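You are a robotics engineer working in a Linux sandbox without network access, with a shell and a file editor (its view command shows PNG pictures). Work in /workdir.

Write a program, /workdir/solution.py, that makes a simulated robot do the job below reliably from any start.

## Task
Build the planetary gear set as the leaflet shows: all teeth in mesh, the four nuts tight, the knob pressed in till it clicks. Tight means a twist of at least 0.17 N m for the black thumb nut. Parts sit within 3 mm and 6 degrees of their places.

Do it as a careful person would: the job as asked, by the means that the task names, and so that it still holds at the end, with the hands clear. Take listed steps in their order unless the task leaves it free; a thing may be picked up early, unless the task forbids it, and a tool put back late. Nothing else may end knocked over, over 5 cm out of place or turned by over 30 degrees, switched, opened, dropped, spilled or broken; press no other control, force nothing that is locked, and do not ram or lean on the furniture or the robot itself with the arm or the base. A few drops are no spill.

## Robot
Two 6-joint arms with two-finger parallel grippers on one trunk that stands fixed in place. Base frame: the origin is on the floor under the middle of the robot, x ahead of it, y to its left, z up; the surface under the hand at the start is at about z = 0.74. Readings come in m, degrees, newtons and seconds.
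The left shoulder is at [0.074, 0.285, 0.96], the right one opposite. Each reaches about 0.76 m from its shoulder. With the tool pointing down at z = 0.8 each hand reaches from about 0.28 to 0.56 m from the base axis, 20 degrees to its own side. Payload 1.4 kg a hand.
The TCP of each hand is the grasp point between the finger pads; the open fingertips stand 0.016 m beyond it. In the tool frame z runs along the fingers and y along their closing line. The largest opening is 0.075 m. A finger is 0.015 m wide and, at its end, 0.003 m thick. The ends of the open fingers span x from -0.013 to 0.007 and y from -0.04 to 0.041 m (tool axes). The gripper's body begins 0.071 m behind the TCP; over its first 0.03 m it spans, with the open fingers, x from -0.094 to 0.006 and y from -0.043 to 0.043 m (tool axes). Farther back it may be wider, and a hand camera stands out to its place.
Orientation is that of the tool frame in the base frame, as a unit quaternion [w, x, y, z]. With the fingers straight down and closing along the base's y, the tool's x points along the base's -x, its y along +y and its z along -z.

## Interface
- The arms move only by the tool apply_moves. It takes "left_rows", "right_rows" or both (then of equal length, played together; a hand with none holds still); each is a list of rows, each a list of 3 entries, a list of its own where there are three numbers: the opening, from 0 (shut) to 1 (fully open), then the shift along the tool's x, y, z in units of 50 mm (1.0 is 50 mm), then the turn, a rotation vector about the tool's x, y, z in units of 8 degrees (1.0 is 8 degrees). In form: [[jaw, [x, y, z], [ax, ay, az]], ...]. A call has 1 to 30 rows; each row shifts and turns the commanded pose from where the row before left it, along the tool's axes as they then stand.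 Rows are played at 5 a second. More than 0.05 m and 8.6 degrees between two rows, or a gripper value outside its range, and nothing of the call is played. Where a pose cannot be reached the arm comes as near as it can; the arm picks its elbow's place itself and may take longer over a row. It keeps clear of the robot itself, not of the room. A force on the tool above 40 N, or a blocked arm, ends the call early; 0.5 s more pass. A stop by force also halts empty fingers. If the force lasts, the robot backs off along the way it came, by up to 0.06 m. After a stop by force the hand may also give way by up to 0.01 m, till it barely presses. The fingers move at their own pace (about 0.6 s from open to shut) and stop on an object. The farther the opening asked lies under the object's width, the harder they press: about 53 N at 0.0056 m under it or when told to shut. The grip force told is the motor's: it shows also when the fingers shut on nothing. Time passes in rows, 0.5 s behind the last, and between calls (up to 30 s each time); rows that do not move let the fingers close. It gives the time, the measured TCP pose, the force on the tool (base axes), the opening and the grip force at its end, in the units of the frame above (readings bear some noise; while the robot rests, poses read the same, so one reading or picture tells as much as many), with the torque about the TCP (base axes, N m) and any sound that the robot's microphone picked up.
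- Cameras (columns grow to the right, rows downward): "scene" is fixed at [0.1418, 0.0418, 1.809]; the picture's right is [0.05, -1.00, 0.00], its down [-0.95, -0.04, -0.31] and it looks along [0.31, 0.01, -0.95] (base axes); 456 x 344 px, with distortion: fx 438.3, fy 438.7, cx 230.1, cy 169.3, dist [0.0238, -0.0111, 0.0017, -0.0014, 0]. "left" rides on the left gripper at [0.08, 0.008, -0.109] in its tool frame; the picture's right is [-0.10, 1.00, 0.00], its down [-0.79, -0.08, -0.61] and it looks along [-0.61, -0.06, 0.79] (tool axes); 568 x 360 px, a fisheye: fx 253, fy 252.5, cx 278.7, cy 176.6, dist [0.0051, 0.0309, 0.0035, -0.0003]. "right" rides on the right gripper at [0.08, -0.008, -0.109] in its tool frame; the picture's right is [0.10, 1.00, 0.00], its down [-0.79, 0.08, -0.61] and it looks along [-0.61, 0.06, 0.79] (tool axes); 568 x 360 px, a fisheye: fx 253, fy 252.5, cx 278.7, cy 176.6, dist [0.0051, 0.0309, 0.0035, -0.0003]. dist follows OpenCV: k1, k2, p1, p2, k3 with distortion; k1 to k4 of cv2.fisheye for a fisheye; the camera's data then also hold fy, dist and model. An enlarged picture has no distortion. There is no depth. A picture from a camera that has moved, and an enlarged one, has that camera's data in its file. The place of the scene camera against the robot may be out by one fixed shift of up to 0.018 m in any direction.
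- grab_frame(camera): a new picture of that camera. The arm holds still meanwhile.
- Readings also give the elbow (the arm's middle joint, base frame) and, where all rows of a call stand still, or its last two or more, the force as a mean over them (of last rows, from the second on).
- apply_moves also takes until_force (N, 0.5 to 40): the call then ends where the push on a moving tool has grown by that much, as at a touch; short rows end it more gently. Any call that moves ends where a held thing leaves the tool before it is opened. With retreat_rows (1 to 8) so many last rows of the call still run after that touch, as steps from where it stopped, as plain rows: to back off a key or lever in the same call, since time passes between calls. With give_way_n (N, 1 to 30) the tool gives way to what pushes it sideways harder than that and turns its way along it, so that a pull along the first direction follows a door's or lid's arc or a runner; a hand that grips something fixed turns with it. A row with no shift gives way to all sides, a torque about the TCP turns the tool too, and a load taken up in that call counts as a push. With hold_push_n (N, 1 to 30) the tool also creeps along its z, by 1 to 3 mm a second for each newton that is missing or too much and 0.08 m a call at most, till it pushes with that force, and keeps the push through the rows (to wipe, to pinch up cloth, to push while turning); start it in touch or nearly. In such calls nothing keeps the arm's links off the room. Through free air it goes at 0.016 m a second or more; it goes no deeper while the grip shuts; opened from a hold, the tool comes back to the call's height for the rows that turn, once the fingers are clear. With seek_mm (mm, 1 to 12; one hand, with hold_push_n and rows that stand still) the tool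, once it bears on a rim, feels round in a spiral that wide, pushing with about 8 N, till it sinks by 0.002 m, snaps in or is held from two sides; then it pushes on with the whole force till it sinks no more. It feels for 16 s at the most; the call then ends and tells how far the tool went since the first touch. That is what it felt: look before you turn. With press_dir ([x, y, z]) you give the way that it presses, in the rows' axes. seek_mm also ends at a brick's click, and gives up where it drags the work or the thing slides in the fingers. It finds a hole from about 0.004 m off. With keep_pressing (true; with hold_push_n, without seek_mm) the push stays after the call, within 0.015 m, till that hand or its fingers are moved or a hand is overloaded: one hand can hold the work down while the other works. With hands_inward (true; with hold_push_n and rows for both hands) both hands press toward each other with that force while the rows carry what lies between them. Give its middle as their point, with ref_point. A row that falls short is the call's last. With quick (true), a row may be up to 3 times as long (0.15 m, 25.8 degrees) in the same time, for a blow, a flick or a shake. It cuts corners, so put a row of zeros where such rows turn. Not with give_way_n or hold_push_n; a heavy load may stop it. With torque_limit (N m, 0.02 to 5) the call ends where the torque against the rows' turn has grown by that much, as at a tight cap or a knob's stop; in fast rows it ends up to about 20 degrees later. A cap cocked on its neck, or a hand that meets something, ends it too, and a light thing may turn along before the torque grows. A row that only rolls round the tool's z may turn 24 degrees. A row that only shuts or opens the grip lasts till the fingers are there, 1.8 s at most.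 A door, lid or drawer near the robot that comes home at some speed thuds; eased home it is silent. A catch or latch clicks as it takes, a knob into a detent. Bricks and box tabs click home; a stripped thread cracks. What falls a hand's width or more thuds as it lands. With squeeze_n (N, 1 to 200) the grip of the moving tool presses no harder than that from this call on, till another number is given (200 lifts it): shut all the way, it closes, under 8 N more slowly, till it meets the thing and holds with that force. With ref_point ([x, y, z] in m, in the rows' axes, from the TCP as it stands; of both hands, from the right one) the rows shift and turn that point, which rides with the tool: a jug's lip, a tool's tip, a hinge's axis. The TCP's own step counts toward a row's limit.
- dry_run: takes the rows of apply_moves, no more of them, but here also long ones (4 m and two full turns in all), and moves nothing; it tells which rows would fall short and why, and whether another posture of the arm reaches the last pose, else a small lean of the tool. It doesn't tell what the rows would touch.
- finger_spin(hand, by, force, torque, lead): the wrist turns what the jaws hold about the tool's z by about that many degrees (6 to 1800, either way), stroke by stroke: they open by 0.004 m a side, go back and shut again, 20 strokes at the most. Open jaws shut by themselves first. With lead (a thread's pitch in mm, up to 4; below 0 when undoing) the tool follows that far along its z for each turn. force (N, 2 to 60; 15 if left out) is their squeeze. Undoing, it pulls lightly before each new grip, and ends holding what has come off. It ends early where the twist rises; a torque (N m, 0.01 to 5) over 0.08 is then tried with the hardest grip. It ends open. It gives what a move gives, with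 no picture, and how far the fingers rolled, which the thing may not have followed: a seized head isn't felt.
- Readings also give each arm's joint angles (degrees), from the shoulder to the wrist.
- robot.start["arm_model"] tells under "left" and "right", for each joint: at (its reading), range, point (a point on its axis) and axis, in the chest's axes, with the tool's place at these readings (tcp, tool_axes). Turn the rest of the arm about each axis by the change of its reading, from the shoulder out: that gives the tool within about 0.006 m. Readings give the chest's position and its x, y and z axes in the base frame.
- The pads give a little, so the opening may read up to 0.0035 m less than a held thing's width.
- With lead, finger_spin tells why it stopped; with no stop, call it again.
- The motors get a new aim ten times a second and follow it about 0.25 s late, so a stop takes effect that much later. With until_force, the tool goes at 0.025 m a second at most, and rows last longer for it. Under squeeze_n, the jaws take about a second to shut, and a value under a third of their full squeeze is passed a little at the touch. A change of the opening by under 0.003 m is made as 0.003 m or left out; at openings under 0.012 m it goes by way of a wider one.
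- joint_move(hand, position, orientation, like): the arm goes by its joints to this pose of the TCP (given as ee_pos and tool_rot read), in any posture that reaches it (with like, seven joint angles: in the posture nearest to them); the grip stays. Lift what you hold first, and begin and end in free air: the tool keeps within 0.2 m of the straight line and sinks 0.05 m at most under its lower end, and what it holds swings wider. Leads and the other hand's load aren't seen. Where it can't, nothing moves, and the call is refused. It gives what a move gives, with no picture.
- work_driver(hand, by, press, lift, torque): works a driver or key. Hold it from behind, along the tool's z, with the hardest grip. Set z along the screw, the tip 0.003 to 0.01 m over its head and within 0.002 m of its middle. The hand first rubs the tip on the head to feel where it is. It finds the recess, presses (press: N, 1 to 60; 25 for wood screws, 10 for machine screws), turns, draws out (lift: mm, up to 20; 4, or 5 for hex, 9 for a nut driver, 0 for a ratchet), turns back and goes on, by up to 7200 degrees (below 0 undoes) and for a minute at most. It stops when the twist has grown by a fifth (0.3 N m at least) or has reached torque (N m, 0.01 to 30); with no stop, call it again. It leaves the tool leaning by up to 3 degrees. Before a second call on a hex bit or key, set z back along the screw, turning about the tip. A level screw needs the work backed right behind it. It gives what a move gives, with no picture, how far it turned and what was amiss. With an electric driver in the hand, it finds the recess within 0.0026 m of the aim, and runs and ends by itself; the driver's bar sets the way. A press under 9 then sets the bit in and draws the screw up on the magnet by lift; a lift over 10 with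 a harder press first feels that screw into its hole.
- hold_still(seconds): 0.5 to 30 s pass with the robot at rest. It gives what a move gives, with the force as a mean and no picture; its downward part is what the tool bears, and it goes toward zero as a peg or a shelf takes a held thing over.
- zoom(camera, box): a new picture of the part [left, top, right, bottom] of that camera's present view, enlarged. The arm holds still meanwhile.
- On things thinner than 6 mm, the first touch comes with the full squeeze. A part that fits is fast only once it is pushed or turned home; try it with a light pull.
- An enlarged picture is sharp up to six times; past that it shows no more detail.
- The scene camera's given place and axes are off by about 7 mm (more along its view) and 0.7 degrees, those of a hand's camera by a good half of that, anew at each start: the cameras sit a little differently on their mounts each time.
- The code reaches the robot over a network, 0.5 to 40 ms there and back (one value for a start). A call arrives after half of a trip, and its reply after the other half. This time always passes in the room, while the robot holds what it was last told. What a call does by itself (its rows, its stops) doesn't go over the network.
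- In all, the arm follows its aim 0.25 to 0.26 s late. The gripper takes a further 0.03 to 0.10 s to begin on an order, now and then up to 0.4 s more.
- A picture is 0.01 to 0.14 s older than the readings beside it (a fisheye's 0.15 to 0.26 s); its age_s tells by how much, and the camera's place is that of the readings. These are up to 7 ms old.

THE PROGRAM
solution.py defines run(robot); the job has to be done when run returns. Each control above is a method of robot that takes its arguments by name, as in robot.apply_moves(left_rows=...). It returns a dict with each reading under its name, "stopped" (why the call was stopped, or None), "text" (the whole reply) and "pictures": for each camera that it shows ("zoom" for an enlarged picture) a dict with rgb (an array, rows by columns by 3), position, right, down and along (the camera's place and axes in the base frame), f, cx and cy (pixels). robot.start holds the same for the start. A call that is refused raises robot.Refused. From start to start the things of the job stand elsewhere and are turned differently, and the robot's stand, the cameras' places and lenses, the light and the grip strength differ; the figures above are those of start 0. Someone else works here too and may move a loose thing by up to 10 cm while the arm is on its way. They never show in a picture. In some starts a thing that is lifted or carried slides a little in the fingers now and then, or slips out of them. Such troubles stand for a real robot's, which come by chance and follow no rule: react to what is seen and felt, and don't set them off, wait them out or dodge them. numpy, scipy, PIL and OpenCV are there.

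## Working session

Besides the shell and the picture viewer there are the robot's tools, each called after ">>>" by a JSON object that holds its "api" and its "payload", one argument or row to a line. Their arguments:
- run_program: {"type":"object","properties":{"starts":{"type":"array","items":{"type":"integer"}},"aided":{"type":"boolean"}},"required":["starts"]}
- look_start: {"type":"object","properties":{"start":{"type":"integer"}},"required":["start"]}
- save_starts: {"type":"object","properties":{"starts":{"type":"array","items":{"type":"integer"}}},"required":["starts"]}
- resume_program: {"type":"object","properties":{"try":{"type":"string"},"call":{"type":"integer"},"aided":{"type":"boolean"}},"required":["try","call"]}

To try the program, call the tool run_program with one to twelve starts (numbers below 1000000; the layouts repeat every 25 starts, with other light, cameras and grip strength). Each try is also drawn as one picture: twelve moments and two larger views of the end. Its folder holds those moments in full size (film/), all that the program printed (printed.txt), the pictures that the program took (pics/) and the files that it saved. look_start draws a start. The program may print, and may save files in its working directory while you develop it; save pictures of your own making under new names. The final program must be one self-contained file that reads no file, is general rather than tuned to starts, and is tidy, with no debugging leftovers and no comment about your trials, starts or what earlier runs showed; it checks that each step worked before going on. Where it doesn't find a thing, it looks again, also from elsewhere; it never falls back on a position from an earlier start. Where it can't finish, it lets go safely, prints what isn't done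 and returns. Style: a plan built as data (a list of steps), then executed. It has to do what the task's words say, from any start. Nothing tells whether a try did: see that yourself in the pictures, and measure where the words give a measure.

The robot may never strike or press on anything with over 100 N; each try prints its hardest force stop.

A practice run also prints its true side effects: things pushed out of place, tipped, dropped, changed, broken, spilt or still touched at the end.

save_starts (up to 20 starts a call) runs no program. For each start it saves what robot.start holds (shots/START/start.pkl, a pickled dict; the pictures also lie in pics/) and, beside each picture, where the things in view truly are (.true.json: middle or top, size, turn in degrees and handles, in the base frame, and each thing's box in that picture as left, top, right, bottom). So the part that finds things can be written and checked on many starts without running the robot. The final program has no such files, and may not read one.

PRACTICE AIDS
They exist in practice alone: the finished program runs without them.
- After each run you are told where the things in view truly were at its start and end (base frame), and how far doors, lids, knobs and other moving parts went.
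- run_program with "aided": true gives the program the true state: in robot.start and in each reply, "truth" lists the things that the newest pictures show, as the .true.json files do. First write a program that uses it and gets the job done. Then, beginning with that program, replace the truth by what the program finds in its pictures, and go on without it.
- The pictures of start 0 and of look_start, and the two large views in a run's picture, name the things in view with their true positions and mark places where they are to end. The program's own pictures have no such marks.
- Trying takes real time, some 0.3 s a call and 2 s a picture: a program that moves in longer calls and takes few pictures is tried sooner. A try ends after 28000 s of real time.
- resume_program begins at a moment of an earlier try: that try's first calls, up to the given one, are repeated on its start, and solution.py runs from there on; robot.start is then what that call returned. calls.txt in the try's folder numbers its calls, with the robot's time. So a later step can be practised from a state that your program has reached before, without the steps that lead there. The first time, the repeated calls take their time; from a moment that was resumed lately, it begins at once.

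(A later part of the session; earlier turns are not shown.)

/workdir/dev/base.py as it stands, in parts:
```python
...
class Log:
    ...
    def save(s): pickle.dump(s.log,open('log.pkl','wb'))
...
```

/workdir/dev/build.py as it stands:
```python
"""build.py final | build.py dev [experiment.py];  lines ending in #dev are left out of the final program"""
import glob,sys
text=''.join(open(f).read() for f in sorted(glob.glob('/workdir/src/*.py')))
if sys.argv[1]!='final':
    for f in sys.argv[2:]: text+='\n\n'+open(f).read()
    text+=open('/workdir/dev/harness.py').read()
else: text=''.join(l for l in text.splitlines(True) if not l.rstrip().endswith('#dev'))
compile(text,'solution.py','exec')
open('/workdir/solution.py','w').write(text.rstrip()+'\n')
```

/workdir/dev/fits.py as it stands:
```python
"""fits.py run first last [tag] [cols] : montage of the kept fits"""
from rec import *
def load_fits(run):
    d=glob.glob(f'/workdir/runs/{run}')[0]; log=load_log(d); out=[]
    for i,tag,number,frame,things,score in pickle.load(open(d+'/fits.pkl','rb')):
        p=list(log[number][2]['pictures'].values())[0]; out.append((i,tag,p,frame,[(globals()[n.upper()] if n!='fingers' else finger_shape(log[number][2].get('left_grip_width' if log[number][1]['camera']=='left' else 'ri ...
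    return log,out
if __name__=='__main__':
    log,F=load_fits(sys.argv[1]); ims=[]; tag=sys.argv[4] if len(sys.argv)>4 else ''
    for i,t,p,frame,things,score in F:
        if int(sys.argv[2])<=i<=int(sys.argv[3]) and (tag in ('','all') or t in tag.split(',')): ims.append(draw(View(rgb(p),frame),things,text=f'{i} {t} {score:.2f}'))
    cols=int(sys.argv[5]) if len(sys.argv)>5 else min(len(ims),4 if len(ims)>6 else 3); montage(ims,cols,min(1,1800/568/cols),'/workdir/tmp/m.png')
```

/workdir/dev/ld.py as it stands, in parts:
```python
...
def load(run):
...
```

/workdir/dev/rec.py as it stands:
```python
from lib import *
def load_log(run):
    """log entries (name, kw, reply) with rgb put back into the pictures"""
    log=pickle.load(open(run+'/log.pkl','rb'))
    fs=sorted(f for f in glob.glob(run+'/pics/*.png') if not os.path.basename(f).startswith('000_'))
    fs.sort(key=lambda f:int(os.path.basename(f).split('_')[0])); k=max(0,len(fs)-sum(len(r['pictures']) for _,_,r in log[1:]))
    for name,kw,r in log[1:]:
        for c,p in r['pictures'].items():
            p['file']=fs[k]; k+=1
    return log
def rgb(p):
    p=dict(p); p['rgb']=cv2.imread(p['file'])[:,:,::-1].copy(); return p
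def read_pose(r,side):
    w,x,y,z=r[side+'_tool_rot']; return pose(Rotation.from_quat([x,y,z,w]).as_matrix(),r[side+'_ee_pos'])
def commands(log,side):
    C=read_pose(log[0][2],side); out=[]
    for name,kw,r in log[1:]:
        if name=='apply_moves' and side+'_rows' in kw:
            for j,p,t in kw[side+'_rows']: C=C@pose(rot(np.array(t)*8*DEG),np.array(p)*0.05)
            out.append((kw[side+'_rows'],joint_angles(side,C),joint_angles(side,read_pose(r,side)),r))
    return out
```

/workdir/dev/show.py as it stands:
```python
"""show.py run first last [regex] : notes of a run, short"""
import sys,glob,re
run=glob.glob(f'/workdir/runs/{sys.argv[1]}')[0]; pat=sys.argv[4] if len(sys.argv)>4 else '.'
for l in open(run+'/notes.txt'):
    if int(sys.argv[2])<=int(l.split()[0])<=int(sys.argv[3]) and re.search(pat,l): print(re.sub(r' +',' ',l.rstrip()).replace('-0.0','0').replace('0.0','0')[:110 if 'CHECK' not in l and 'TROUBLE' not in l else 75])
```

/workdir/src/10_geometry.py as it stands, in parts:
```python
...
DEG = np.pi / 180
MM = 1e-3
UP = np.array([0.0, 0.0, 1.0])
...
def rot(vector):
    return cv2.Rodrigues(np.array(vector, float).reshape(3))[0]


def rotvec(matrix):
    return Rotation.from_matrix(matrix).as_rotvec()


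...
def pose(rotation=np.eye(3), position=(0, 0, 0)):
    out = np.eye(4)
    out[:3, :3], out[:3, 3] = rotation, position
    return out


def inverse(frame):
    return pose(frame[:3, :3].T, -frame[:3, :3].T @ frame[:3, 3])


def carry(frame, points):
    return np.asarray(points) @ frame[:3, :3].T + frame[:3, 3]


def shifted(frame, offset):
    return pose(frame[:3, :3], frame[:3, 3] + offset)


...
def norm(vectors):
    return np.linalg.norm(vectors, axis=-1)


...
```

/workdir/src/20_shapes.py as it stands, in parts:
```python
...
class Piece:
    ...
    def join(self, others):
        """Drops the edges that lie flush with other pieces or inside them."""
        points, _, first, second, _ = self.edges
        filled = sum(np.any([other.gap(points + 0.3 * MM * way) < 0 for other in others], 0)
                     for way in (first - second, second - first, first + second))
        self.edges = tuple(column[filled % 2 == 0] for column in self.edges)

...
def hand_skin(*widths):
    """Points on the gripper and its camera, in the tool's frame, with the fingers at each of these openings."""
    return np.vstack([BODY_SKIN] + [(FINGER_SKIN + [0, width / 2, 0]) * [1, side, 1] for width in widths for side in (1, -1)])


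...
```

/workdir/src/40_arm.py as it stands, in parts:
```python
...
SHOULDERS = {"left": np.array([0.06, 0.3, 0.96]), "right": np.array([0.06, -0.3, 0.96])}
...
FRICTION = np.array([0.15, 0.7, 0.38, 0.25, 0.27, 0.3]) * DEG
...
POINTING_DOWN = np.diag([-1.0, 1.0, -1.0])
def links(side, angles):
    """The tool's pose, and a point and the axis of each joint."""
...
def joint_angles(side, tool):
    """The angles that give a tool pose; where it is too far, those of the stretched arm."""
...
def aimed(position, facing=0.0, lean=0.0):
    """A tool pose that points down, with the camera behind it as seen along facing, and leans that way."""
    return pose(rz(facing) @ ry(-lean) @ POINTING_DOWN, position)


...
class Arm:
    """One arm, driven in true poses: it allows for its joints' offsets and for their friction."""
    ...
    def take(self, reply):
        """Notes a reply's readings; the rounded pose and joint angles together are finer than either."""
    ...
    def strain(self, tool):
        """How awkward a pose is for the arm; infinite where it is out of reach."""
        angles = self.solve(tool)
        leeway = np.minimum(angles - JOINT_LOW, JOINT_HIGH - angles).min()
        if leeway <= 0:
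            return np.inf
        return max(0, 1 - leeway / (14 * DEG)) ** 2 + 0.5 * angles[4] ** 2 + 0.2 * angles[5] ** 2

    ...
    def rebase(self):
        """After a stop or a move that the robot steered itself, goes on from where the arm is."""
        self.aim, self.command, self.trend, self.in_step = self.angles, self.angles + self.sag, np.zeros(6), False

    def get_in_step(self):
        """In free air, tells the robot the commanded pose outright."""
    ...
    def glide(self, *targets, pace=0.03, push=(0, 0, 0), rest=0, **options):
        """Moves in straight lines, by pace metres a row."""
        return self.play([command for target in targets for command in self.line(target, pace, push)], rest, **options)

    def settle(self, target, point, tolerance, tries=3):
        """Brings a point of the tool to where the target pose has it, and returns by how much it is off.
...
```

```bash
cd /workdir/dev && cat > drift2.py <<'EOF'
"""drift2.py run side a b: lag beyond friction per joint, with the least J3 passed"""
from rec import *
log=pickle.load(open(glob.glob(f'/workdir/runs/{sys.argv[1]}')[0]+'/log.pkl','rb')); s=sys.argv[2]; C=read_pose(log[0][2],s); play=np.zeros(6); c0=joint_angles(s,C)
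for i,(name,kw,r) in enumerate(log):
    if name=='joint_move' and kw['hand']==s:
        w,x,y,z=kw['orientation']; C=pose(Rotation.from_quat([x,y,z,w]).as_matrix(),kw['position']); c0=joint_angles(s,C); print(i,'jm')
    rows=kw.get(s+'_rows',[]); big=0
    for j,p,t in rows:
        C=C@pose(rot(np.array(t)*8*DEG),np.array(p)*0.05); c=joint_angles(s,C); play=np.clip(play+c-c0,-FRICTION,FRICTION); c0=c; big=max(big,norm(np.array(t))*8)
    if rows and int(sys.argv[3])<=i<=int(sys.argv[4]):
        q=joint_angles(s,read_pose(r,s)); rest=sum(1 for j,p,t in rows if not np.any(p) and not np.any(t))
        print(i,f'{len(rows):2d} {rest} j3={c[2]/DEG:3.0f} turn{big:4.1f}',' '.join(f'{x:5.2f}' for x in (c-q-play)/DEG),'jaw',round(rows[-1][0],2))
EOF
python drift2.py 029_start3 right 88 215
```

```text
88 16 2 j3= 61 turn 1.3 -0.13 -0.04 -0.15  0.25  0.25 -0.18 jaw 1.0
90  6 2 j3= 72 turn 5.9 -0.20  0.08 -0.23 -0.18 -0.03 -0.15 jaw 1.0
92 10 2 j3= 85 turn 1.7  0.07  0.07 -0.44  0.24 -0.05  0.07 jaw 1.0
94  6 2 j3= 87 turn 4.9 -0.02 -0.06  0.23 -0.42 -0.04  0.20 jaw 1.0
96  6 0 j3=108 turn 0.6 -0.03  0.36  0.09 -0.32 -0.34  0.16 jaw 1.0
115 12 2 j3= 79 turn 0.6  0.05  0.42 -0.70  0.43  0.04  0.01 jaw 1.0
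117  8 4 j3= 85 turn 2.4  0.06  0.16 -0.48  0.27 -0.05 -0.17 jaw 0.38
119 11 1 j3= 86 turn 0.4 -0.00  0.17 -0.57  0.10 -0.04  0.07 jaw 0.38
120 21 2 j3= 86 turn 1.1  0.04  0.25 -0.61  0.42  0.06 -0.15 jaw 0.38
121  1 1 j3= 86 turn 0.0  0.07  0.03 -0.59  0.40  0.07 -0.12 jaw 0.0
122  4 0 j3= 84 turn 1.7 -0.09  0.11 -0.67  0.51 -0.17 -0.15 jaw 0.0
123 20 2 j3= 64 turn 6.2 -0.23  0.34 -0.87  0.59  0.38 -0.21 jaw 0.0
126 20 2 j3= 64 turn 0.6 -0.05  0.12 -0.67  0.04  0.19 -0.03 jaw 0.0
127 21 2 j3= 64 turn 1.1 -0.07  0.30 -0.76  0.36  0.06  0.14 jaw 0.0
129 11 1 j3= 66 turn 0.0 -0.13  0.54 -0.86  0.32  0.02 -0.12 jaw 0.0
130 19 1 j3= 68 turn 0.0 -0.12  0.72 -1.25  0.52  0.02 -0.11 jaw 0.0
131 14 1 j3= 69 turn 0.0 -0.13  0.71 -1.16  0.35  0.05 -0.12 jaw 0.0
132  1 0 j3= 69 turn 1.1 -0.03  0.84 -0.97  0.27  0.05 -0.19 jaw 0.0
133  2 2 j3= 69 turn 0.0 -0.03  0.80 -0.91  0.26  0.05 -0.18 jaw 0.38
134  6 0 j3= 64 turn 0.8 -0.01  0.38 -0.87  0.26  0.02  0.08 jaw 0.38
135  3 3 j3= 64 turn 0.0  0.07  0.61 -0.73  0.03  0.11  0.07 jaw 1.0
138 24 2 j3= 76 turn 6.9  0.22  0.13 -0.16 -0.16 -0.09  0.28 jaw 1.0
140 14 3 j3= 57 turn 7.8  0.10  0.37 -0.38 -0.05 -0.05  0.27 jaw 0.38
142 12 1 j3= 59 turn 0.2  0.17  0.60 -0.35 -0.29 -0.07  0.27 jaw 0.38
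143 21 2 j3= 59 turn 1.1  0.33  0.82 -0.71  0.19  0.24  0.55 jaw 0.38
144 21 2 j3= 59 turn 1.2  0.17  0.81 -0.78  0.28 -0.02  0.35 jaw 0.38
145  1 1 j3= 59 turn 0.0  0.16  0.96 -1.38  0.96 -0.14  0.12 jaw 0.0
146  4 0 j3= 56 turn 1.7  0.10  0.34 -1.10  0.72 -0.14  0.18 jaw 0.0
147 26 3 j3= 84 turn 1.6 -0.29  0.67 -1.17  0.43 -0.27 -0.10 jaw 0.0
150 20 2 j3= 85 turn 1.3  0.23  0.53 -1.13  0.03  0.30  0.39 jaw 0.0
151 21 2 j3= 85 turn 1.1 -0.05  0.61 -1.42  0.56 -0.11 -0.12 jaw 0.0
153 11 1 j3= 86 turn 0.0 -0.10  0.78 -1.32  0.37  0.05  0.13 jaw 0.0
154 20 1 j3= 88 turn 0.0 -0.10  0.78 -1.50  0.61 -0.05  0.01 jaw 0.0
155 13 1 j3= 89 turn 0.0 -0.18  1.24 -1.48  0.20 -0.15 -0.06 jaw 0.0
156  1 0 j3= 89 turn 1.2  0.01  1.28 -1.25  0.24 -0.06  0.02 jaw 0.0
157  2 2 j3= 89 turn 0.0 -0.03  1.26 -1.24  0.25 -0.06  0.10 jaw 0.38
158  6 0 j3= 85 turn 0.8  0.10  1.02 -1.97  0.91 -0.18  0.11 jaw 0.38
159  3 3 j3= 85 turn 0.0 -0.08  0.93 -1.33  0.33 -0.35  0.05 jaw 1.0
162 20 2 j3= 48 turn 0.7  0.51  0.74 -1.26  0.76  0.19  0.46 jaw 1.0
164  8 4 j3= 56 turn 2.7  0.49  0.45 -1.55  0.86  0.11  0.65 jaw 0.38
166 11 1 j3= 58 turn 0.7  0.49  0.49 -0.99  0.22  0.20  0.67 jaw 0.38
167  1 1 j3= 58 turn 0.0  0.37  0.54 -1.55  0.84  0.09  0.66 jaw 0.0
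168  4 0 j3= 55 turn 1.7  0.36  0.19 -1.05  0.47  0.19  0.32 jaw 0.0
169 20 2 j3= 91 turn 6.3  0.03  1.18 -1.80  0.71  0.53  0.19 jaw 0.0
172 20 2 j3= 91 turn 0.3  0.09  0.84 -1.65  0.41  0.10  0.07 jaw 0.0
173 21 2 j3= 91 turn 1.1  0.17  0.77 -1.73  0.54  0.23  0.04 jaw 0.0
174 21 2 j3= 91 turn 1.1  0.09  1.17 -1.98  0.75  0.27  0.33 jaw 0.0
176 11 1 j3= 92 turn 0.1  0.09  1.14 -1.66  0.28  0.30  0.35 jaw 0.0
177 18 1 j3= 94 turn 0.0  0.05  1.19 -2.00  0.58  0.29  0.31 jaw 0.0
178 15 1 j3= 95 turn 0.0  0.09  1.20 -1.81  0.37  0.29  0.19 jaw 0.0
179  1 0 j3= 95 turn 0.9  0.19  1.26 -1.76  0.02  0.24  0.21 jaw 0.0
180  2 2 j3= 95 turn 0.0  0.08  1.28 -1.79  0.12  0.10  0.18 jaw 0.38
181  6 0 j3= 91 turn 0.8  0.23  1.23 -1.93  0.48  0.16  0.33 jaw 0.38
182  3 3 j3= 91 turn 0.0  0.15  1.54 -1.58  0.29  0.16  0.32 jaw 1.0
185 19 2 j3= 35 turn 5.9  0.50  0.62 -0.90  0.34  0.01  0.44 jaw 1.0
188  8 3 j3= 38 turn 3.2  0.51  0.48 -1.10  0.03  0.52  0.64 jaw 0.38
190  1 0 j3= 37 turn 0.8  0.42  0.74 -1.54  0.40  0.39  0.67 jaw 0.38
191  2 2 j3= 37 turn 0.0  0.47  0.67 -1.44  0.36  0.40  0.72 jaw 0.48
192  5 0 j3= 26 turn 0.8  0.42  2.11 -4.10  1.75  0.15  0.60 jaw 0.48
193 15 0 j3=107 turn 1.4  0.85  0.22  0.07 -0.17 -0.19  1.24 jaw 0.48
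206 16 2 j3= 65 turn 1.6  0.67  0.59 -0.76  0.29  0.35  0.52 jaw 1.0
208 11 3 j3= 49 turn 6.6  0.56  0.87 -1.62  0.59  0.35  0.75 jaw 0.38
210  1 0 j3= 49 turn 1.1  0.42  0.75 -1.61  0.72  0.35  0.75 jaw 0.38
211  2 2 j3= 49 turn 0.0  0.40  0.75 -1.61  0.70  0.35  0.73 jaw 0.48
212  5 0 j3= 44 turn 0.8  0.30  0.57 -1.89  0.93  0.29  0.75 jaw 0.48
213 15 0 j3=107 turn 2.3  1.29 -0.02  0.58 -0.40  0.14  1.23 jaw 0.48
```

```bash
cd /workdir && cat > exp/e5.py <<'EOF'
def experiment(robot):
    def mv(*rows, jaw=1.0, **o):
        return robot.apply_moves(right_rows=[[jaw, [x / 50 for x in p], [x / 8 for x in t]] for p, t in rows], **o)
    Z = (0, 0, 0)
    def home():
        robot.joint_move(hand="right", position=[0.42, -0.15, 0.92], orientation=[0, 0, 1, 0])
    def show(tag, rs):
        p = np.array([r["right_ee_pos"] for r in rs]) / MM
        print(tag, p[0].round(1), " | ".join(" ".join(f"{x:.1f}" for x in q - p[0]) for q in p[1:]))
    up, down = [((0, -3, -5), Z)] * 2, [((0, 0.75, 1.25), Z)] * 8 + [(Z, Z)]
    home(); show("A", [(mv(*up, (Z, Z)), mv(*down))[1] for _ in range(6)])
    home(); show("B", [mv(*up, (Z, Z), *down) for _ in range(6)])
    home(); show("C", [(mv(*up, (Z, Z)), mv(*[((0, 6 / 29, 10 / 29), Z)] * 29, (Z, Z)))[1] for _ in range(6)])
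    home(); show("D", [(mv(*up, (Z, Z)), mv(*down), mv((Z, Z), jaw=0), mv((Z, Z), (Z, Z)))[1] for _ in range(6)])
    home(); show("E", [(mv(*[(Z, (0, 0, 0.333))] * 24, *up, (Z, (0, 0, -24 * 0.333))), mv(*down))[1] for _ in range(6)])
    a = Arm(robot, "right"); home(); a.take(mv((Z, Z))); a.rebase(); a.get_in_step()
    T = a.goal; rs = []
    for _ in range(6):
        a.sag[:] = 0; a.settle(T, UP * 0.01, 0, 1); rs.append(a.reply)
    show("F", rs); rs = []
    for _ in range(6):
        a.sag[:] = 0
        a.glide(aimed([0.5, -0.3, 0.9], 0.8, 0.3), aimed([0.4, -0.3, 0.95], -0.5, 0.0), shifted(T, UP * 0.01)); a.glide(T, pace=0.002, rest=1); rs.append(a.reply)
    show("G", rs)
EOF
python dev/build.py dev exp/e5.py
```

```text
(no output)
```

>>> {"api": "run_program", "payload": {
  "starts": [3]
}}

```text
start 3: the program ran to its end; ended at 251 s after 93 calls; force stops 0; side effects: none; picture: runs/030_start3/film.png
truly, at the start (base frame, m): gear base middle [0.485, 0.043, 0.769], turned -86.0 degrees; ring gear middle [0.509, 0.467, 0.754], turned 128.0 degrees; sun gear middle [0.439, 0.21, 0.758], turned -88.0 degrees; cross bridge middle [0.56, 0.263, 0.751], turned 162.0 degrees; brass bushing middle [0.517, -0.356, 0.759], turned 3.0 degrees; planet gear middle [0.566, -0.073, 0.758], turned -179.0 degrees; brass bushing middle [0.609, -0.292, 0.746], turned 89.0 degrees; planet gear middle [0.538, -0.18, 0.758], turned -12.0 degrees; brass bushing middle [0.521, -0.308, 0.759], turned -91.0 degrees; planet gear middle [0.426, -0.18, 0.758], turned 47.0 degrees; brass bushing middle [0.461, -0.291, 0.759], turned -153.0 degrees; planet gear middle [0.577, -0.349, 0.758], turned -39.0 degrees; black thumb nut middle [0.432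, -0.079, 0.753], turned -44.0 degrees; black thumb nut middle [0.477, -0.346, 0.753], turned 64.0 degrees; black thumb nut middle [0.482, -0.197, 0.753], turned 83.0 degrees; black thumb nut middle [0.433, -0.328, 0.753], turned -90.0 degrees
truly, at the end (base frame, m): gear base middle [0.485, 0.043, 0.769], turned -86.0 degrees; ring gear middle [0.509, 0.467, 0.754], turned 128.0 degrees; sun gear middle [0.439, 0.21, 0.758], turned -88.0 degrees; cross bridge middle [0.56, 0.263, 0.751], turned 162.0 degrees; brass bushing middle [0.517, -0.356, 0.759], turned 3.0 degrees; planet gear middle [0.566, -0.073, 0.758], turned -179.0 degrees; brass bushing middle [0.609, -0.292, 0.746], turned 89.0 degrees; planet gear middle [0.538, -0.18, 0.758], turned -12.0 degrees; brass bushing middle [0.521, -0.308, 0.759], turned -91.0 degrees; planet gear middle [0.426, -0.18, 0.758], turned 47.0 degrees; brass bushing middle [0.461, -0.291, 0.759], turned -153.0 degrees; planet gear middle [0.577, -0.349, 0.758], turned -39.0 degrees; black thumb nut middle [0.432, -0.079, 0.753], turned -44.0 degrees; black thumb nut middle [0.477, -0.346, 0.753], turned 64.0 degrees; black thumb nut middle [0.482, -0.197, 0.753], turned 83.0 degrees; black thumb nut middle [0.433, -0.328, 0.753], turned -90.0 degrees
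A [ 420.6 -150.   926.7] 0.4 0.2 0.0 | -0.1 0.9 0.4 | 0.0 1.0 0.4 | 0.2 1.1 1.3 | 0.1 1.3 0.8
B [ 420.  -150.1  924.4] 0.2 0.2 0.6 | 0.2 0.5 1.1 | 0.3 0.9 2.0 | 0.5 1.0 2.2 | 0.4 1.2 3.5
C [ 420.2 -150.7  925. ] -0.3 -0.1 0.6 | -0.2 -0.2 1.9 | 0.0 -0.5 3.7 | -0.1 -0.3 4.0 | 0.2 -0.8 5.9
D [ 420.8 -150.8  924.3] -0.2 0.2 2.0 | -0.2 0.2 1.9 | -0.1 1.0 2.4 | 0.0 1.4 1.7 | 0.0 1.4 1.4
E [ 419.8 -151.3  923.7] -0.9 0.7 0.3 | -1.8 1.7 2.0 | -2.0 1.2 2.0 | -3.7 2.4 1.8 | -4.2 2.8 2.3
F [ 416.7 -150.2  922.8] -1.0 -0.8 -2.3 | 0.0 -0.5 0.0 | -0.1 -0.3 0.1 | -0.8 -0.7 -2.1 | -0.1 -0.5 0.3
G [ 415.8 -150.4  922.3] 0.4 0.1 0.8 | -0.7 0.1 -1.3 | -0.6 -0.6 -1.7 | -1.1 -1.4 -3.0 | -0.5 -0.6 -1.0
calls 94 wall 212 cpu 0
```

```bash
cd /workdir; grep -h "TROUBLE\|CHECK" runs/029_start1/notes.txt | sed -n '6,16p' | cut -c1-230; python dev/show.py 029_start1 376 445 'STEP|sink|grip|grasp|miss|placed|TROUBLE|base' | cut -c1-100
```

```text
239 TROUBLE the bushing does not go in ri(0,0,z14) bu(-0,0,z14) bu(-0,-0,z14) bu(0,-0,z14) bu(0,-1,z14,t1)
281 CHECKPOINT 5 built ri(0,0,z14) bu(-0,0,z14) bu(-0,-0,z14) bu(0,-0,z14) bu(0,0,z14)
309 CHECKPOINT 6 built ri(-1,0,z14) bu(-0,0,z14) bu(-0,-0,z14) bu(0,-0,z14) bu(0,0,z14) pl(-0,1,z14)
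335 CHECKPOINT 7 built ri(0,-1,z14) bu(-0,0,z14) bu(-0,-0,z14) pl(-0,-0,z14) bu(0,-0,z14) bu(0,0,z14) pl(-0,1,z14)
363 CHECKPOINT 8 built ri(1,0,z14) bu(-0,0,z14) bu(-0,-0,z14) pl(-0,-0,z14) bu(0,-0,z14) pl(0,-1,z14) bu(0,0,z14) pl(-0,1,z14)
376 TROUBLE the hand did not get to the planet ri(1,0,z14) bu(-0,0,z14) bu(-0,-0,z14) pl(-0,-0,z14) bu(0,-0,z14) pl(0,-1,z14) bu(0,0,z14) pl(-0,1,z14)
441 TROUBLE the base is not where it was ri(-1,-1,z14) bu(1,0,z14) pl(-4,-4,z70,t2) bu(1,-0,z14) pl(-0,1,z14) bu(0,-1,z14) pl(-1,-1,z14) bu(-4,-5,z58,t9) pl(1,0,z14)
490 TROUBLE the base is not where it was ri(-1,-1,z14) bu(1,0,z14) pl(-3,0,z71,t1) bu(1,-0,z14) pl(-0,1,z14) bu(0,-1,z14) pl(-1,-1,z14) bu(-4,0,z59,t6) pl(1,0,z14)
527 TROUBLE the base is not where it was ri(-1,-1,z14) bu(1,0,z14) pl(0,0,z62,t1) bu(1,-0,z14) pl(-0,1,z14) bu(0,-1,z14) pl(-1,-1,z14) bu(0,0,z50,t5) pl(1,0,z14)
575 CHECKPOINT 9 built ri(-2,-1,z14) bu(-0,0,z14) pl(0,-2,z14) bu(-0,-0,z14) pl(-1,1,z14) bu(-1,-1,z14) pl(-2,-1,z14) bu(0,-1,z14) pl(-0,0,z14)
599 CHECKPOINT 10 built ri(-2,-1,z14) su(-1,-1,z14) bu(-0,0,z14) pl(-1,-1,z14) bu(-0,-0,z14) pl(-1,-0,z14) bu(-1,-0,z14) pl(-2,-0,z14) bu(0,-1,z14) pl(-0,0,z14)
376 TROUBLE the hand did not get to the planet ri(1,0,z14) bu(-0,0,z14) bu(
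381 base 0.60 [0.4 -1.0 2.1 0.1 0 0.1]
384 base 0.73 [-0.7 -0.2 -0.4 -0.2 0.1 0]
385 placed 06 [0.1 -0.2 11.1 -0.8 0.1 -2.8]
387 base 0.74 [0 1.1 0.6 -0.1 0 0.1]
388 placed 08 [0.5 0.1 40.6 0.1 -0.3 -8.0]
390 base 0.78 [0.3 -1.4 0 -0.2 0.3 0.3]
391 placed 06 [0 -0.2 6.9 -0.8 0.4 0.8]
391 STEP 8 planet
393 grasp right fit lean 34.96 in part 45.00 open 38.00
397 grip [-0.2 0.6 0.6 0.2 0 -0.3] width 20.70
401 base 0.47 [-1.7 0.1 0 0.2 0.2 89.1]
401 miss [-0.9 1.4 -3.4 0.3 -0.4 -0.7] TRUE [-1.9 0.2] foot 66 tilt 0
404 base 0.51 [0.2 -0.2 -0.2 0 0.1 -0.1]
404 miss [-0.2 0 -1.0 0.3 -0.1 -0.3] TRUE [-0.9 -0.8] foot 64 tilt 0
405 sink 54.50 turn 0 at 51.15 [-0.2 0 0 0 0] [0.3 -0.2 -0.2]
406 sink 35.50 turn 0 at 32.53 [0.2 0.1 -0.1 -0.1 -0.1] [0.3 0 0.1]
407 sink 25.50 turn 0 at 29.44 [1.3 1.1 0.6 -0.8 -0.2] [-3.7 -3.8 7.8]
408 sink 25.50 turn 0 at 29.44 [1.3 1.1 0.6 -0.8 -0.2] [-3.9 -3.2 8.8]
409 sink 25.50 turn -4 at 29.38 [1.7 0.9 0.4 -0.6 -3.4] [-5.0 -5.4 8.4]
410 sink 25.50 turn 4 at 27.24 [1.2 0.7 0.4 -0.6 3.9] [0.2 -0.1 1.1]
411 sink 25.50 turn -9 at 27.37 [1.6 0.8 0.2 -0.6 -8.8] [-2.4 -1.7 3.1]
412 sink 25.50 turn 9 at 27.05 [1.3 0.9 0.3 -0.7 9.3] [-1.6 -1.4 -0.4]
413 sink 25.50 turn -15 at 26.18 [1.5 0.6 0.2 -0.5 -14.4] [-3.4 -2.2 2.7]
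415 sink 25.50 turn 15 at 26.02 [0.9 1.1 0.3 -0.2 15.4] [-1.2 -1.4 1.0]
419 sink 25.50 turn 0 at 30.33 [1.9 0.7 0.5 -1.1 0] [-5.7 -5.1 11.4]
420 sink 25.50 turn -4 at 30.45 [2.1 0.5 -0.2 -1.4 -3.3] [-4.6 -4.8 8.9]
421 sink 25.50 turn 4 at 25.80 [1.7 1.2 0.5 -0.6 4.2] [0.2 -0.4 1.1]
422 sink 25.50 turn 4 at 25.80 [1.7 1.2 0.5 -0.6 4.2] [-0.6 -0.2 -0.3]
423 sink 25.50 turn -9 at 25.89 [1.4 1.4 0.3 -0.7 -8.8] [-2.7 -1.7 3.0]
424 sink 25.50 turn 9 at 25.84 [1.2 1.7 0.5 -0.6 9.0] [-1.6 0 0.5]
425 sink 25.50 turn -15 at 25.50 [1.6 1.1 0 -0.6 -14.5] [-1.7 -3.1 4.5]
427 sink 15.50 turn 0 at 23.81 [3.2 2.5 0.2 -1.3 -0.4] [-11.6 -10.2 20]
428 sink 15.50 turn -4 at 24.91 [3.2 2.8 0.3 -1.5 -3.9] [-6.3 -6.4 9.5]
429 sink 15.50 turn 4 at 24.38 [3.4 2.8 0.6 -1.2 3.7] [-7.7 -7.6 12.7]
430 sink 15.50 turn -9 at 24.26 [3.9 2.3 0.2 -1.4 -9.0] [-7.3 -7.6 13.0]
431 sink 15.50 turn 9 at 24.05 [3.1 3.3 0.7 -1.0 8.4] [-5.8 -5.2 8.5]
432 sink 15.50 turn -15 at 24.07 [4.6 1.1 -0.2 -1.9 -15.1] [-7.5 -6.4 11.5]
434 sink 15.50 turn 15 at 23.79 [2.5 4.2 0.6 -0.7 14.7] [-6.1 -6.5 9.2]
437 base 0.47 [1.6 -0.4 -0.8 0 -0.2 0.9]
437 miss [-3.7 0.4 -6.8 9.7 2.8 1.7] TRUE [-3.9 -1.8] foot 66 tilt 9
441 base 0.37 [-1.7 0.3 -1.8 -0.1 -0.3 0.3]
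441 TROUBLE the base is not where it was ri(-1,-1,z14) bu(1,0,z14) pl(-4,-4
```

```bash
cd /workdir/dev && cat > body.py <<'EOF'
from rec import *
for run in sorted(glob.glob('/workdir/runs/0[12]*')):
    try: log=pickle.load(open(run+'/log.pkl','rb'))
    except Exception: continue
    n=0; top={}
    for i,(name,kw,r) in enumerate(log):
        if 'left_ee_pos' not in r: continue
        for s in SHOULDERS:
            if s+'_rows' in kw:
                q=joint_angles(s,read_pose(r,s)); 
                if q[2]/DEG>top.get(s,(0,))[0]: top[s]=(round(q[2]/DEG),round(q[1]/DEG),round(q[0]/DEG))
                if 'body' in r['text'] or 'itself' in r['text'] or 'other arm' in r['text']:
                    n+=1
                    if n<=2:
                        t,p,a=links(s,q); print(run[-11:],i,s,(q/DEG).round(),'tcp',(t[:3,3]/MM).round(),'elbow',(p[2]/MM).round(),'wrist',(p[3]/MM).round(), [l[:200] for l in r['text'].splitlines() if 'body' in l or 'itself' in l][:1])
    if '029' in run: print(run[-11:],n,top)
EOF
python body.py
```

```text
/029_start1 0 {'left': (141, 12, -39), 'right': (142, 19, 49)}
029_start10 53 left [-53.  28. 120.  11.  -9. -20.] tcp [293.   9. 776.] elbow [ 147.  185. 1193.] wrist [ 256.   41. 1016.] ["left hand out of reach, approached as far as the arm can: row 3 (row 3: the arm would meet the robot's body; short by 0.007 m and 0.0 degrees)"]
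029_start10 1 {'right': (141, 17, 20), 'left': (142, 8, -53)}
029_start16 0 {'left': (129, 3, -52), 'right': (142, -3, 51)}
029_start19 365 right [ 20.  -8. 157.  -3.  14.  26.] tcp [ 315. -229.  821.] elbow [  45. -305. 1222.] wrist [ 212. -244. 1042.] ["right hand out of reach, approached as far as the arm can: row 12 (row 12: the arm would meet the robot's body; short by 0.019 m and 3.0 degrees)"]
029_start19 368 right [ 11. -12. 160.  -3.  14.  26.] tcp [ 311. -275.  823.] elbow [  26. -306. 1218.] wrist [ 204. -273. 1043.] ["right hand out of reach, approached as far as the arm can: row 3 (row 3: the arm would meet the robot's body; short by 0.023 m and 4.0 degrees)"]
029_start19 6 {'left': (130, 2, -49), 'right': (162, -15, -1)}
/029_start3 0 {'left': (130, 2, -48), 'right': (147, 5, 34)}
/029_start5 350 right [ -9.   2. 155.  -3. -12. -21.] tcp [ 308. -321.  787.] elbow [  91. -305. 1224.] wrist [ 239. -328. 1021.] ["right hand out of reach, approached as far as the arm can: row 6 (row 6: the arm would meet the robot's body; short by 0.025 m and 8.0 degrees)"]
/029_start5 353 right [-10.   1. 154.  -1. -11. -20.] tcp [ 310. -327.  793.] elbow [  83. -304. 1224.] wrist [ 238. -331. 1027.] ["right hand out of reach, approached as far as the arm can: row 1 (row 1: the arm would meet the robot's body; short by 0.005 m and 2.0 degrees)"]
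/029_start5 13 {'left': (125, 7, -51), 'right': (155, 2, -9)}
```

```bash
cd /workdir && ls runs/029_start16/ | head -30; ls runs/029_start16/film; python dev/show.py 029_start16 160 192 | cut -c1-110 | tail -22
```

```text
calls.txt
film
film.png
fits.pkl
log.pkl
notes.txt
pics
printed.txt
solution.py
state_115.pkl
state_141.pkl
state_167.pkl
state_188.pkl
state_94.pkl
00_0s.png
01_25s.png
02_49s.png
03_78s.png
04_114s.png
05_152s.png
06_221s.png
07_285s.png
08_358s.png
09_446s.png
10_559s.png
11_679s.png
169 grasp right fit lean 7.50 in part 7.50 open 28.30
171 seen bushing 0.92 tilt 0.52 [507.7 -107.0 758.2] moved [-0.2 1.0 0.4]
172 settle [0 -0.9 0.7 0.1 -0.4 -0.1]
173 grip [0 -1.2 0.7 0.1 -0.4 0.2] width 10.90
176 held tight 0.83 free 0.84 [0.1 0 -0.2 0 -0.1 -0.1]
176 held 0.83 [-0.8 0.3 1.3 0 -0.1 0]
177 base 0.70 [0.5 -0.6 -0.8 -0.1 0.2 0]
177 miss [0.8 -5.6 -1.8 -0.6 -0.2 0] TRUE [-0.1 -6.1] foot 64 tilt 0
177 settle [0.8 -5.6 -1.8 -0.6 -0.2 0]
178 settle [0.9 -0.3 0.8 -0.1 -0.3 -0.2]
179 base 0.72 [-0.3 0.5 -0.9 -0.1 0.1 0.1]
179 miss [0.6 0.2 0.8 -0.1 -0.3 0] TRUE [-1.1 -0.1] foot 62 tilt 0
180 sink 54.50 turn 0 at 50.85 [-0.1 -0.3 -0.5 0.1 0.2] [-0.2 -0.8 0.6]
181 sink 15.50 turn 0 at 24.46 [-0.5 -0.6 -0.6 0.1 0.1] [0.9 0.7 -0.1]
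182 sink 15.50 turn 0 at 14.22 [-0.7 -0.1 -0.4 0 0.2] [-0.8 -0.5 6.0]
187 base 0.70 [-0.1 0.6 -0.6 0 0.2 -0.1]
188 placed 0.47 [-0.5 -0.3 -0.6 0.3 2.3 -3.3]
188 CHECKPOINT 4 built ri(0,0,z14) bu(-0,-1,z14) bu(0,-1,z14) bu(-0,-0,z14)
188 STEP 4 bushing
190 seen bushing 0.70 tilt 88.57 [629.6 -241.5 744.1] moved [12.2 1.6 -13.9]
191 seen bushing 0.71 tilt 88.70 [630 -241.5 743.9] moved [0.3 0 -0.2]
191 TROUBLE there is no good grip on the bushing ri(0,0,z14) bu(-0,-1,z14) 
```

```bash
cd /workdir && cat > exp/e6.py <<'EOF'
def experiment(robot):
    import pickle
    robot.joint_move(hand="right", position=[0.27, -0.4, 0.96], orientation=[0, 0, 1, 0])
    robot.joint_move(hand="left", position=[0.4, 0.25, 0.9], orientation=[0, 0, 1, 0])
    here = pose(POINTING_DOWN, [0.4, 0.25, 0.9]); rng = np.random.default_rng(1); out = []
    a = Arm(robot, "left")
    while len(out) < 700:
        T = aimed([rng.uniform(0.2, 0.4), rng.uniform(-0.1, 0.5), rng.uniform(0.76, 0.96)], rng.uniform(-3.1, 3.1), rng.uniform(-50, 50) * DEG)
        if a.strain(T) == np.inf: continue
        s = inverse(here) @ T
        r = robot.dry_run(left_rows=[[1, (s[:3, 3] / 0.05).tolist(), (rotvec(s[:3, :3]) / (8 * DEG)).tolist()]])
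        out.append((T, r["text"]))
    pickle.dump(out, open("dry.pkl", "wb"))
EOF
python dev/build.py dev exp/e6.py
```

```text
(no output)
```

>>> {"api": "run_program", "payload": {
  "starts": [3]
}}

```text
start 3: the program ran to its end; ended at 4 s after 703 calls; force stops 0; side effects: none; picture: runs/031_start3/film.png
truly, at the start (base frame, m): gear base middle [0.485, 0.043, 0.769], turned -86.0 degrees; ring gear middle [0.509, 0.467, 0.754], turned 128.0 degrees; sun gear middle [0.439, 0.21, 0.758], turned -88.0 degrees; cross bridge middle [0.56, 0.263, 0.751], turned 162.0 degrees; brass bushing middle [0.517, -0.356, 0.759], turned 3.0 degrees; planet gear middle [0.566, -0.073, 0.758], turned -179.0 degrees; brass bushing middle [0.609, -0.292, 0.746], turned 89.0 degrees; planet gear middle [0.538, -0.18, 0.758], turned -12.0 degrees; brass bushing middle [0.521, -0.308, 0.759], turned -91.0 degrees; planet gear middle [0.426, -0.18, 0.758], turned 47.0 degrees; brass bushing middle [0.461, -0.291, 0.759], turned -153.0 degrees; planet gear middle [0.577, -0.349, 0.758], turned -39.0 degrees; black thumb nut middle [0.432, -0.079, 0.753], turned -44.0 degrees; black thumb nut middle [0.477, -0.346, 0.753], turned 64.0 degrees; black thumb nut middle [0.482, -0.197, 0.753], turned 83.0 degrees; black thumb nut middle [0.433, -0.328, 0.753], turned -90.0 degrees
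truly, at the end (base frame, m): gear base middle [0.485, 0.043, 0.769], turned -86.0 degrees; ring gear middle [0.509, 0.467, 0.754], turned 128.0 degrees; sun gear middle [0.439, 0.21, 0.758], turned -88.0 degrees; cross bridge middle [0.56, 0.263, 0.751], turned 162.0 degrees; brass bushing middle [0.517, -0.356, 0.759], turned 3.0 degrees; planet gear middle [0.566, -0.073, 0.758], turned -179.0 degrees; brass bushing middle [0.609, -0.292, 0.746], turned 89.0 degrees; planet gear middle [0.538, -0.18, 0.758], turned -12.0 degrees; brass bushing middle [0.521, -0.308, 0.759], turned -91.0 degrees; planet gear middle [0.426, -0.18, 0.758], turned 47.0 degrees; brass bushing middle [0.461, -0.291, 0.759], turned -153.0 degrees; planet gear middle [0.577, -0.349, 0.758], turned -39.0 degrees; black thumb nut middle [0.432, -0.079, 0.753], turned -44.0 degrees; black thumb nut middle [0.477, -0.346, 0.753], turned 64.0 degrees; black thumb nut middle [0.482, -0.197, 0.753], turned 83.0 degrees; black thumb nut middle [0.433, -0.328, 0.753], turned -90.0 degrees
calls 704 wall 44 cpu 1
```

```bash
cd /workdir/dev && python multi.py 3 029_start16:189 029_start16:190 029_start16:191 029_start5:176 029_start3:186 029_start3:187 2>&1 | tail -3; cat multi.py | head -30; ls ../runs/029_start16/pics | sed -n '1,200p' | tr '\n' ' ' | cut -c1-900
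```

```text
"""multi.py cols run:call[:tag] ... : montage of kept fits from several runs"""
from fits import *
ims=[]; cache={}
for spec in sys.argv[2:]:
    run,call,*tag=spec.split(':')
    if run not in cache: cache[run]=load_fits(run)[1]
    for i,t,p,frame,things,score in cache[run]:
        if i==int(call) and (not tag or t==tag[0]): ims.append(draw(View(rgb(p),frame),[x for x in things if x[0].name!='fingers'][:1 if t=='base' else 9],text=f'{run[4:]} {i} {t} {score:.2f}')); break
cols=int(sys.argv[1]); montage(ims,cols,min(1,1700/568/cols),'/workdir/tmp/m.png')
000_left.json 000_left.png 000_right.json 000_right.png 000_scene.json 000_scene.png 001_left.json 001_left.png 002_right.json 002_right.png 007_left.json 007_left.png 008_zoom.json 008_zoom.png 011_right.json 011_right.png 012_zoom.json 012_zoom.png 016_left.json 016_left.png 019_zoom.json 019_zoom.png 022_zoom.json 022_zoom.png 025_zoom.json 025_zoom.png 030_zoom.json 030_zoom.png 033_zoom.json 033_zoom.png 036_zoom.json 036_zoom.png 040_left.json 040_left.png 042_left.json 042_left.png 045_left.json 045_left.png 047_left.json 047_left.png 051_right.json 051_right.png 053_right.json 053_right.png 055_right.json 055_right.png 058_right.json 058_right.png 062_zoom.json 062_zoom.png 073_zoom.json 073_zoom.png 076_zoom.json 076_zoom.png 079_zoom.json 079_zoom.png 081_zoom.json 081_zoom.png 084_zoom.json 084_zoom.png 088_zoom.json 088_zoom.png 091_zoom.json 091_zoom.png 093_zoom.json 093_zo
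```

```bash
cd /workdir/dev && cat > body2.py <<'EOF'
from rec import *
import re, collections
out=pickle.load(open('/workdir/runs/031_start3/dry.pkl','rb'))
print(collections.Counter(re.sub(r'[-\d.]+','N',t)[:230] for _,t in out).most_common(6))
rows=[]
for T,t in out:
    q=joint_angles('left',T); _,p,a=links('left',q); sk=carry(T,hand_skin(0.075))
    rows.append(np.r_['body' in t, q/DEG, p[3]/MM, p[4]/MM, sk[:,0].min()/MM, np.hypot(sk[:,0],sk[:,1]).min()/MM, np.hypot(sk[:,0]-0.06,sk[:,1]-0.3).min()/MM])
R=np.array(rows); bad=R[:,0]>0; print(bad.sum(),len(R))
names='J1 J2 J3 J4 J5 J6 wx wy wz vx vy vz skx skr sks'.split()
for k,n in enumerate(names): print(n, np.percentile(R[bad,k+1],[0,10,50,90,100]).round(), np.percentile(R[~bad,k+1],[0,1,10,50,90,99,100]).round())
EOF
python body2.py; python - <<'EOF'
import sys; sys.path.insert(0,'/workdir/dev')
from PIL import Image
ims=[Image.open(f'/workdir/runs/029_start16/pics/{n}.png').convert('RGB') for n in ('051_right','053_right','055_right','190_zoom')]
W=Image.new('RGB',(1136,720))
for k,im in enumerate(ims): W.paste(im.resize((360,360)) if k==3 else im,((k%2)*568,(k//2)*360))
W.save('/workdir/tmp/m.png')
EOF
```

```text
[('every row is in reach', 646), ("left hand would fall short: row N (row N: the arm would meet the robot's body; short by N m and N degrees; no clear posture reaches the last pose from here; it does with the tool turned by [N, N, N] degrees about the base axes)", 40), ("left hand would fall short: row N (row N: the arm would meet the robot's body; short by N m and N degrees; no clear posture reaches the last pose from here)", 13), ("left hand would fall short: row N (row N: the arm would meet the robot's body; short by N m and N degrees; another posture of the arm reaches the last pose)", 1)]
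54 700
J1 [-87. -79. -54.  48.  81.] [-83. -70. -55. -15.  35.  64.  80.]
J2 [-53. -26.  19.  46.  61.] [-47. -37. -11.  18.  43.  66.  72.]
J3 [ 70.  92. 144. 160. 165.] [ 39.  53.  85. 116. 141. 158. 165.]
J4 [-17.  -1.  31.  57.  79.] [-19.  -6.  23.  51.  71.  80.  82.]
J5 [-46. -38. -10.  29.  43.] [-49. -44. -27.   1.  31.  45.  49.]
J6 [-110.  -78.   11.   76.  100.] [-110. -107.  -87.   -8.   81.  107.  109.]
wx [ 78. 109. 183. 215. 259.] [110. 135. 209. 305. 407. 489. 522.]
wy [-171. -104.  124.  410.  514.] [-163.  -95.    3.  230.  470.  617.  665.]
wz [ 908.  970. 1018. 1088. 1176.] [ 890.  930. 1001. 1086. 1167. 1199. 1203.]
vx [ 76. 114. 193. 233. 258.] [108. 141. 215. 307. 399. 465. 490.]
vy [-142. -105.  123.  419.  502.] [-155.  -93.    0.  230.  469.  591.  625.]
vz [ 846.  901.  948. 1014. 1114.] [ 840.  869.  930. 1014. 1094. 1126. 1132.]
skx [ 43.  60. 116. 149. 161.] [ 61.  74. 139. 215. 302. 333. 358.]
skr [ 61. 105. 174. 371. 435.] [ 67. 121. 186. 319. 469. 527. 547.]
sks [ 37.  61. 141. 342. 388.] [ 44.  73. 124. 220. 316. 389. 431.]Traceback (most recent call last):
  File "<stdin>", line 3, in <module>
    fp = builtins.open(filename, "rb")
FileNotFoundError: [Errno 2] No such file or directory: '/workdir/runs/029_start16/pics/190_zoom.png'
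```

View /workdir/tmp/m.png

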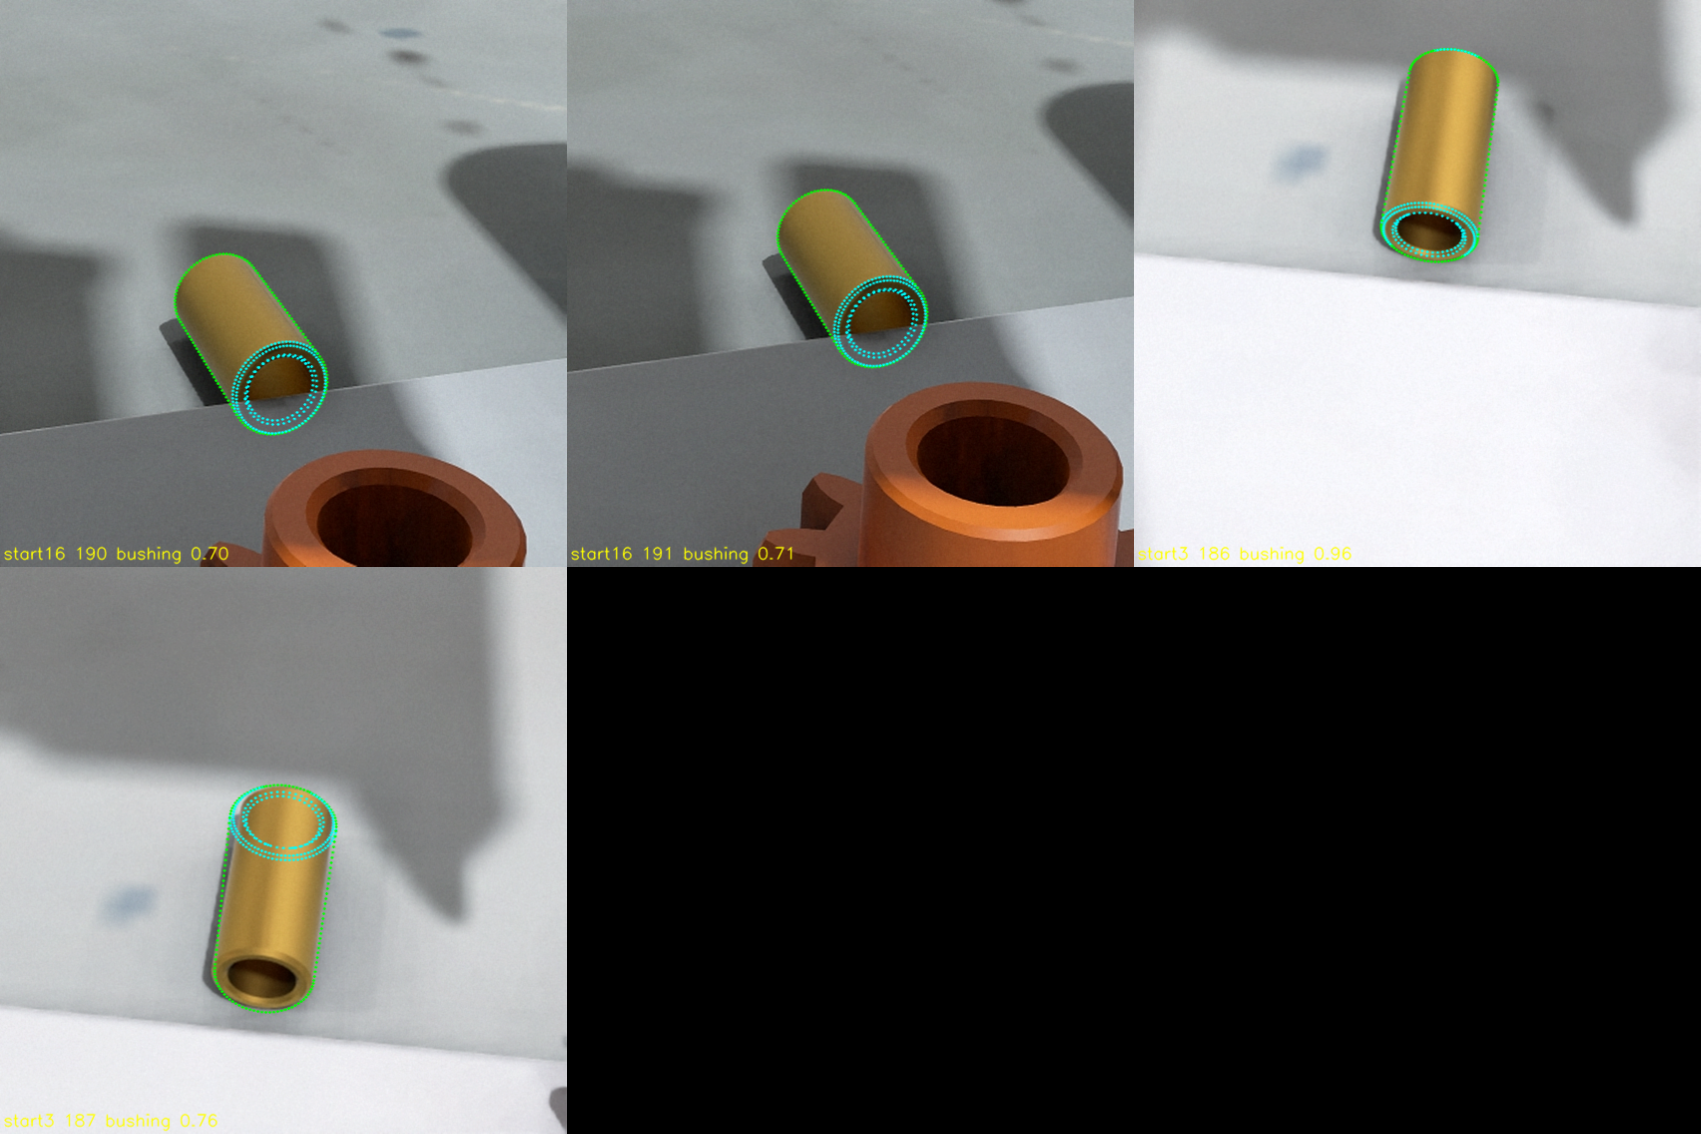

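```bash
cd /workdir/dev && cat >> body2.py <<'EOF'
print('----')
sel=R[:,3]<147
B=R[bad&sel]; 
for r in B[np.argsort(-B[:,13])][:12]: print(r[1:].round().astype(int))
for lim in (140,145,148,150,152): print(lim,(bad&(R[:,3]<lim)&(R[:,13]>165)).sum(), end='; ')
print()
for j3,skx in ((146,165),(146,150),(148,165),(150,165)):
    ok=(R[:,3]<j3)&(R[:,13]>skx); print(j3,skx,'bad passed',(ok&bad).sum(),'good lost',(~ok&~bad).sum())
EOF
python body2.py | sed -n '/----/,$p'
```

```text
----
[ -61   41  101   29   27   70  252  -41 1006  258  -52  933  156  172  348]
[-51  30 123  45  -4  12 259  53 996 244  72 926 153 189 140]
[ -71   56   70   58   -6   60  217 -146 1016  215 -142  942  148  194  388]
[-60  27 131  -5 -36 -48 203  49 991 220  19 926 145 145 271]
[ -70   47   83   49    0   63  212 -111 1026  213 -111  952  141  172  365]
[-69  44 105  47 -33  61 197 -55 969 190 -36 898 141 142 272]
[ -68   32  116   37  -30   79  186  -15 1004  183   -9  931  137  138  267]
[-62  30 130  29 -19  65 198  42 979 193  52 906 132 144 199]
[ -66   34  107   34    8   60  208  -36 1026  210  -41  952  130  138  307]
[ -76   30  119   25  -44  100  143  -20 1013  145  -29  940  129  131  289]
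[ -65   22  117   43   -3   50  195    4 1058  194    6  984  126  126  237]
[ -49    4  139   42  -21 -104  213  125 1062  208  130  989  125  134  158]
140 0; 145 0; 148 0; 150 0; 152 0; 
146 165 bad passed 0 good lost 154
146 150 bad passed 2 good lost 112
148 165 bad passed 0 good lost 150
150 165 bad passed 0 good lost 148
```

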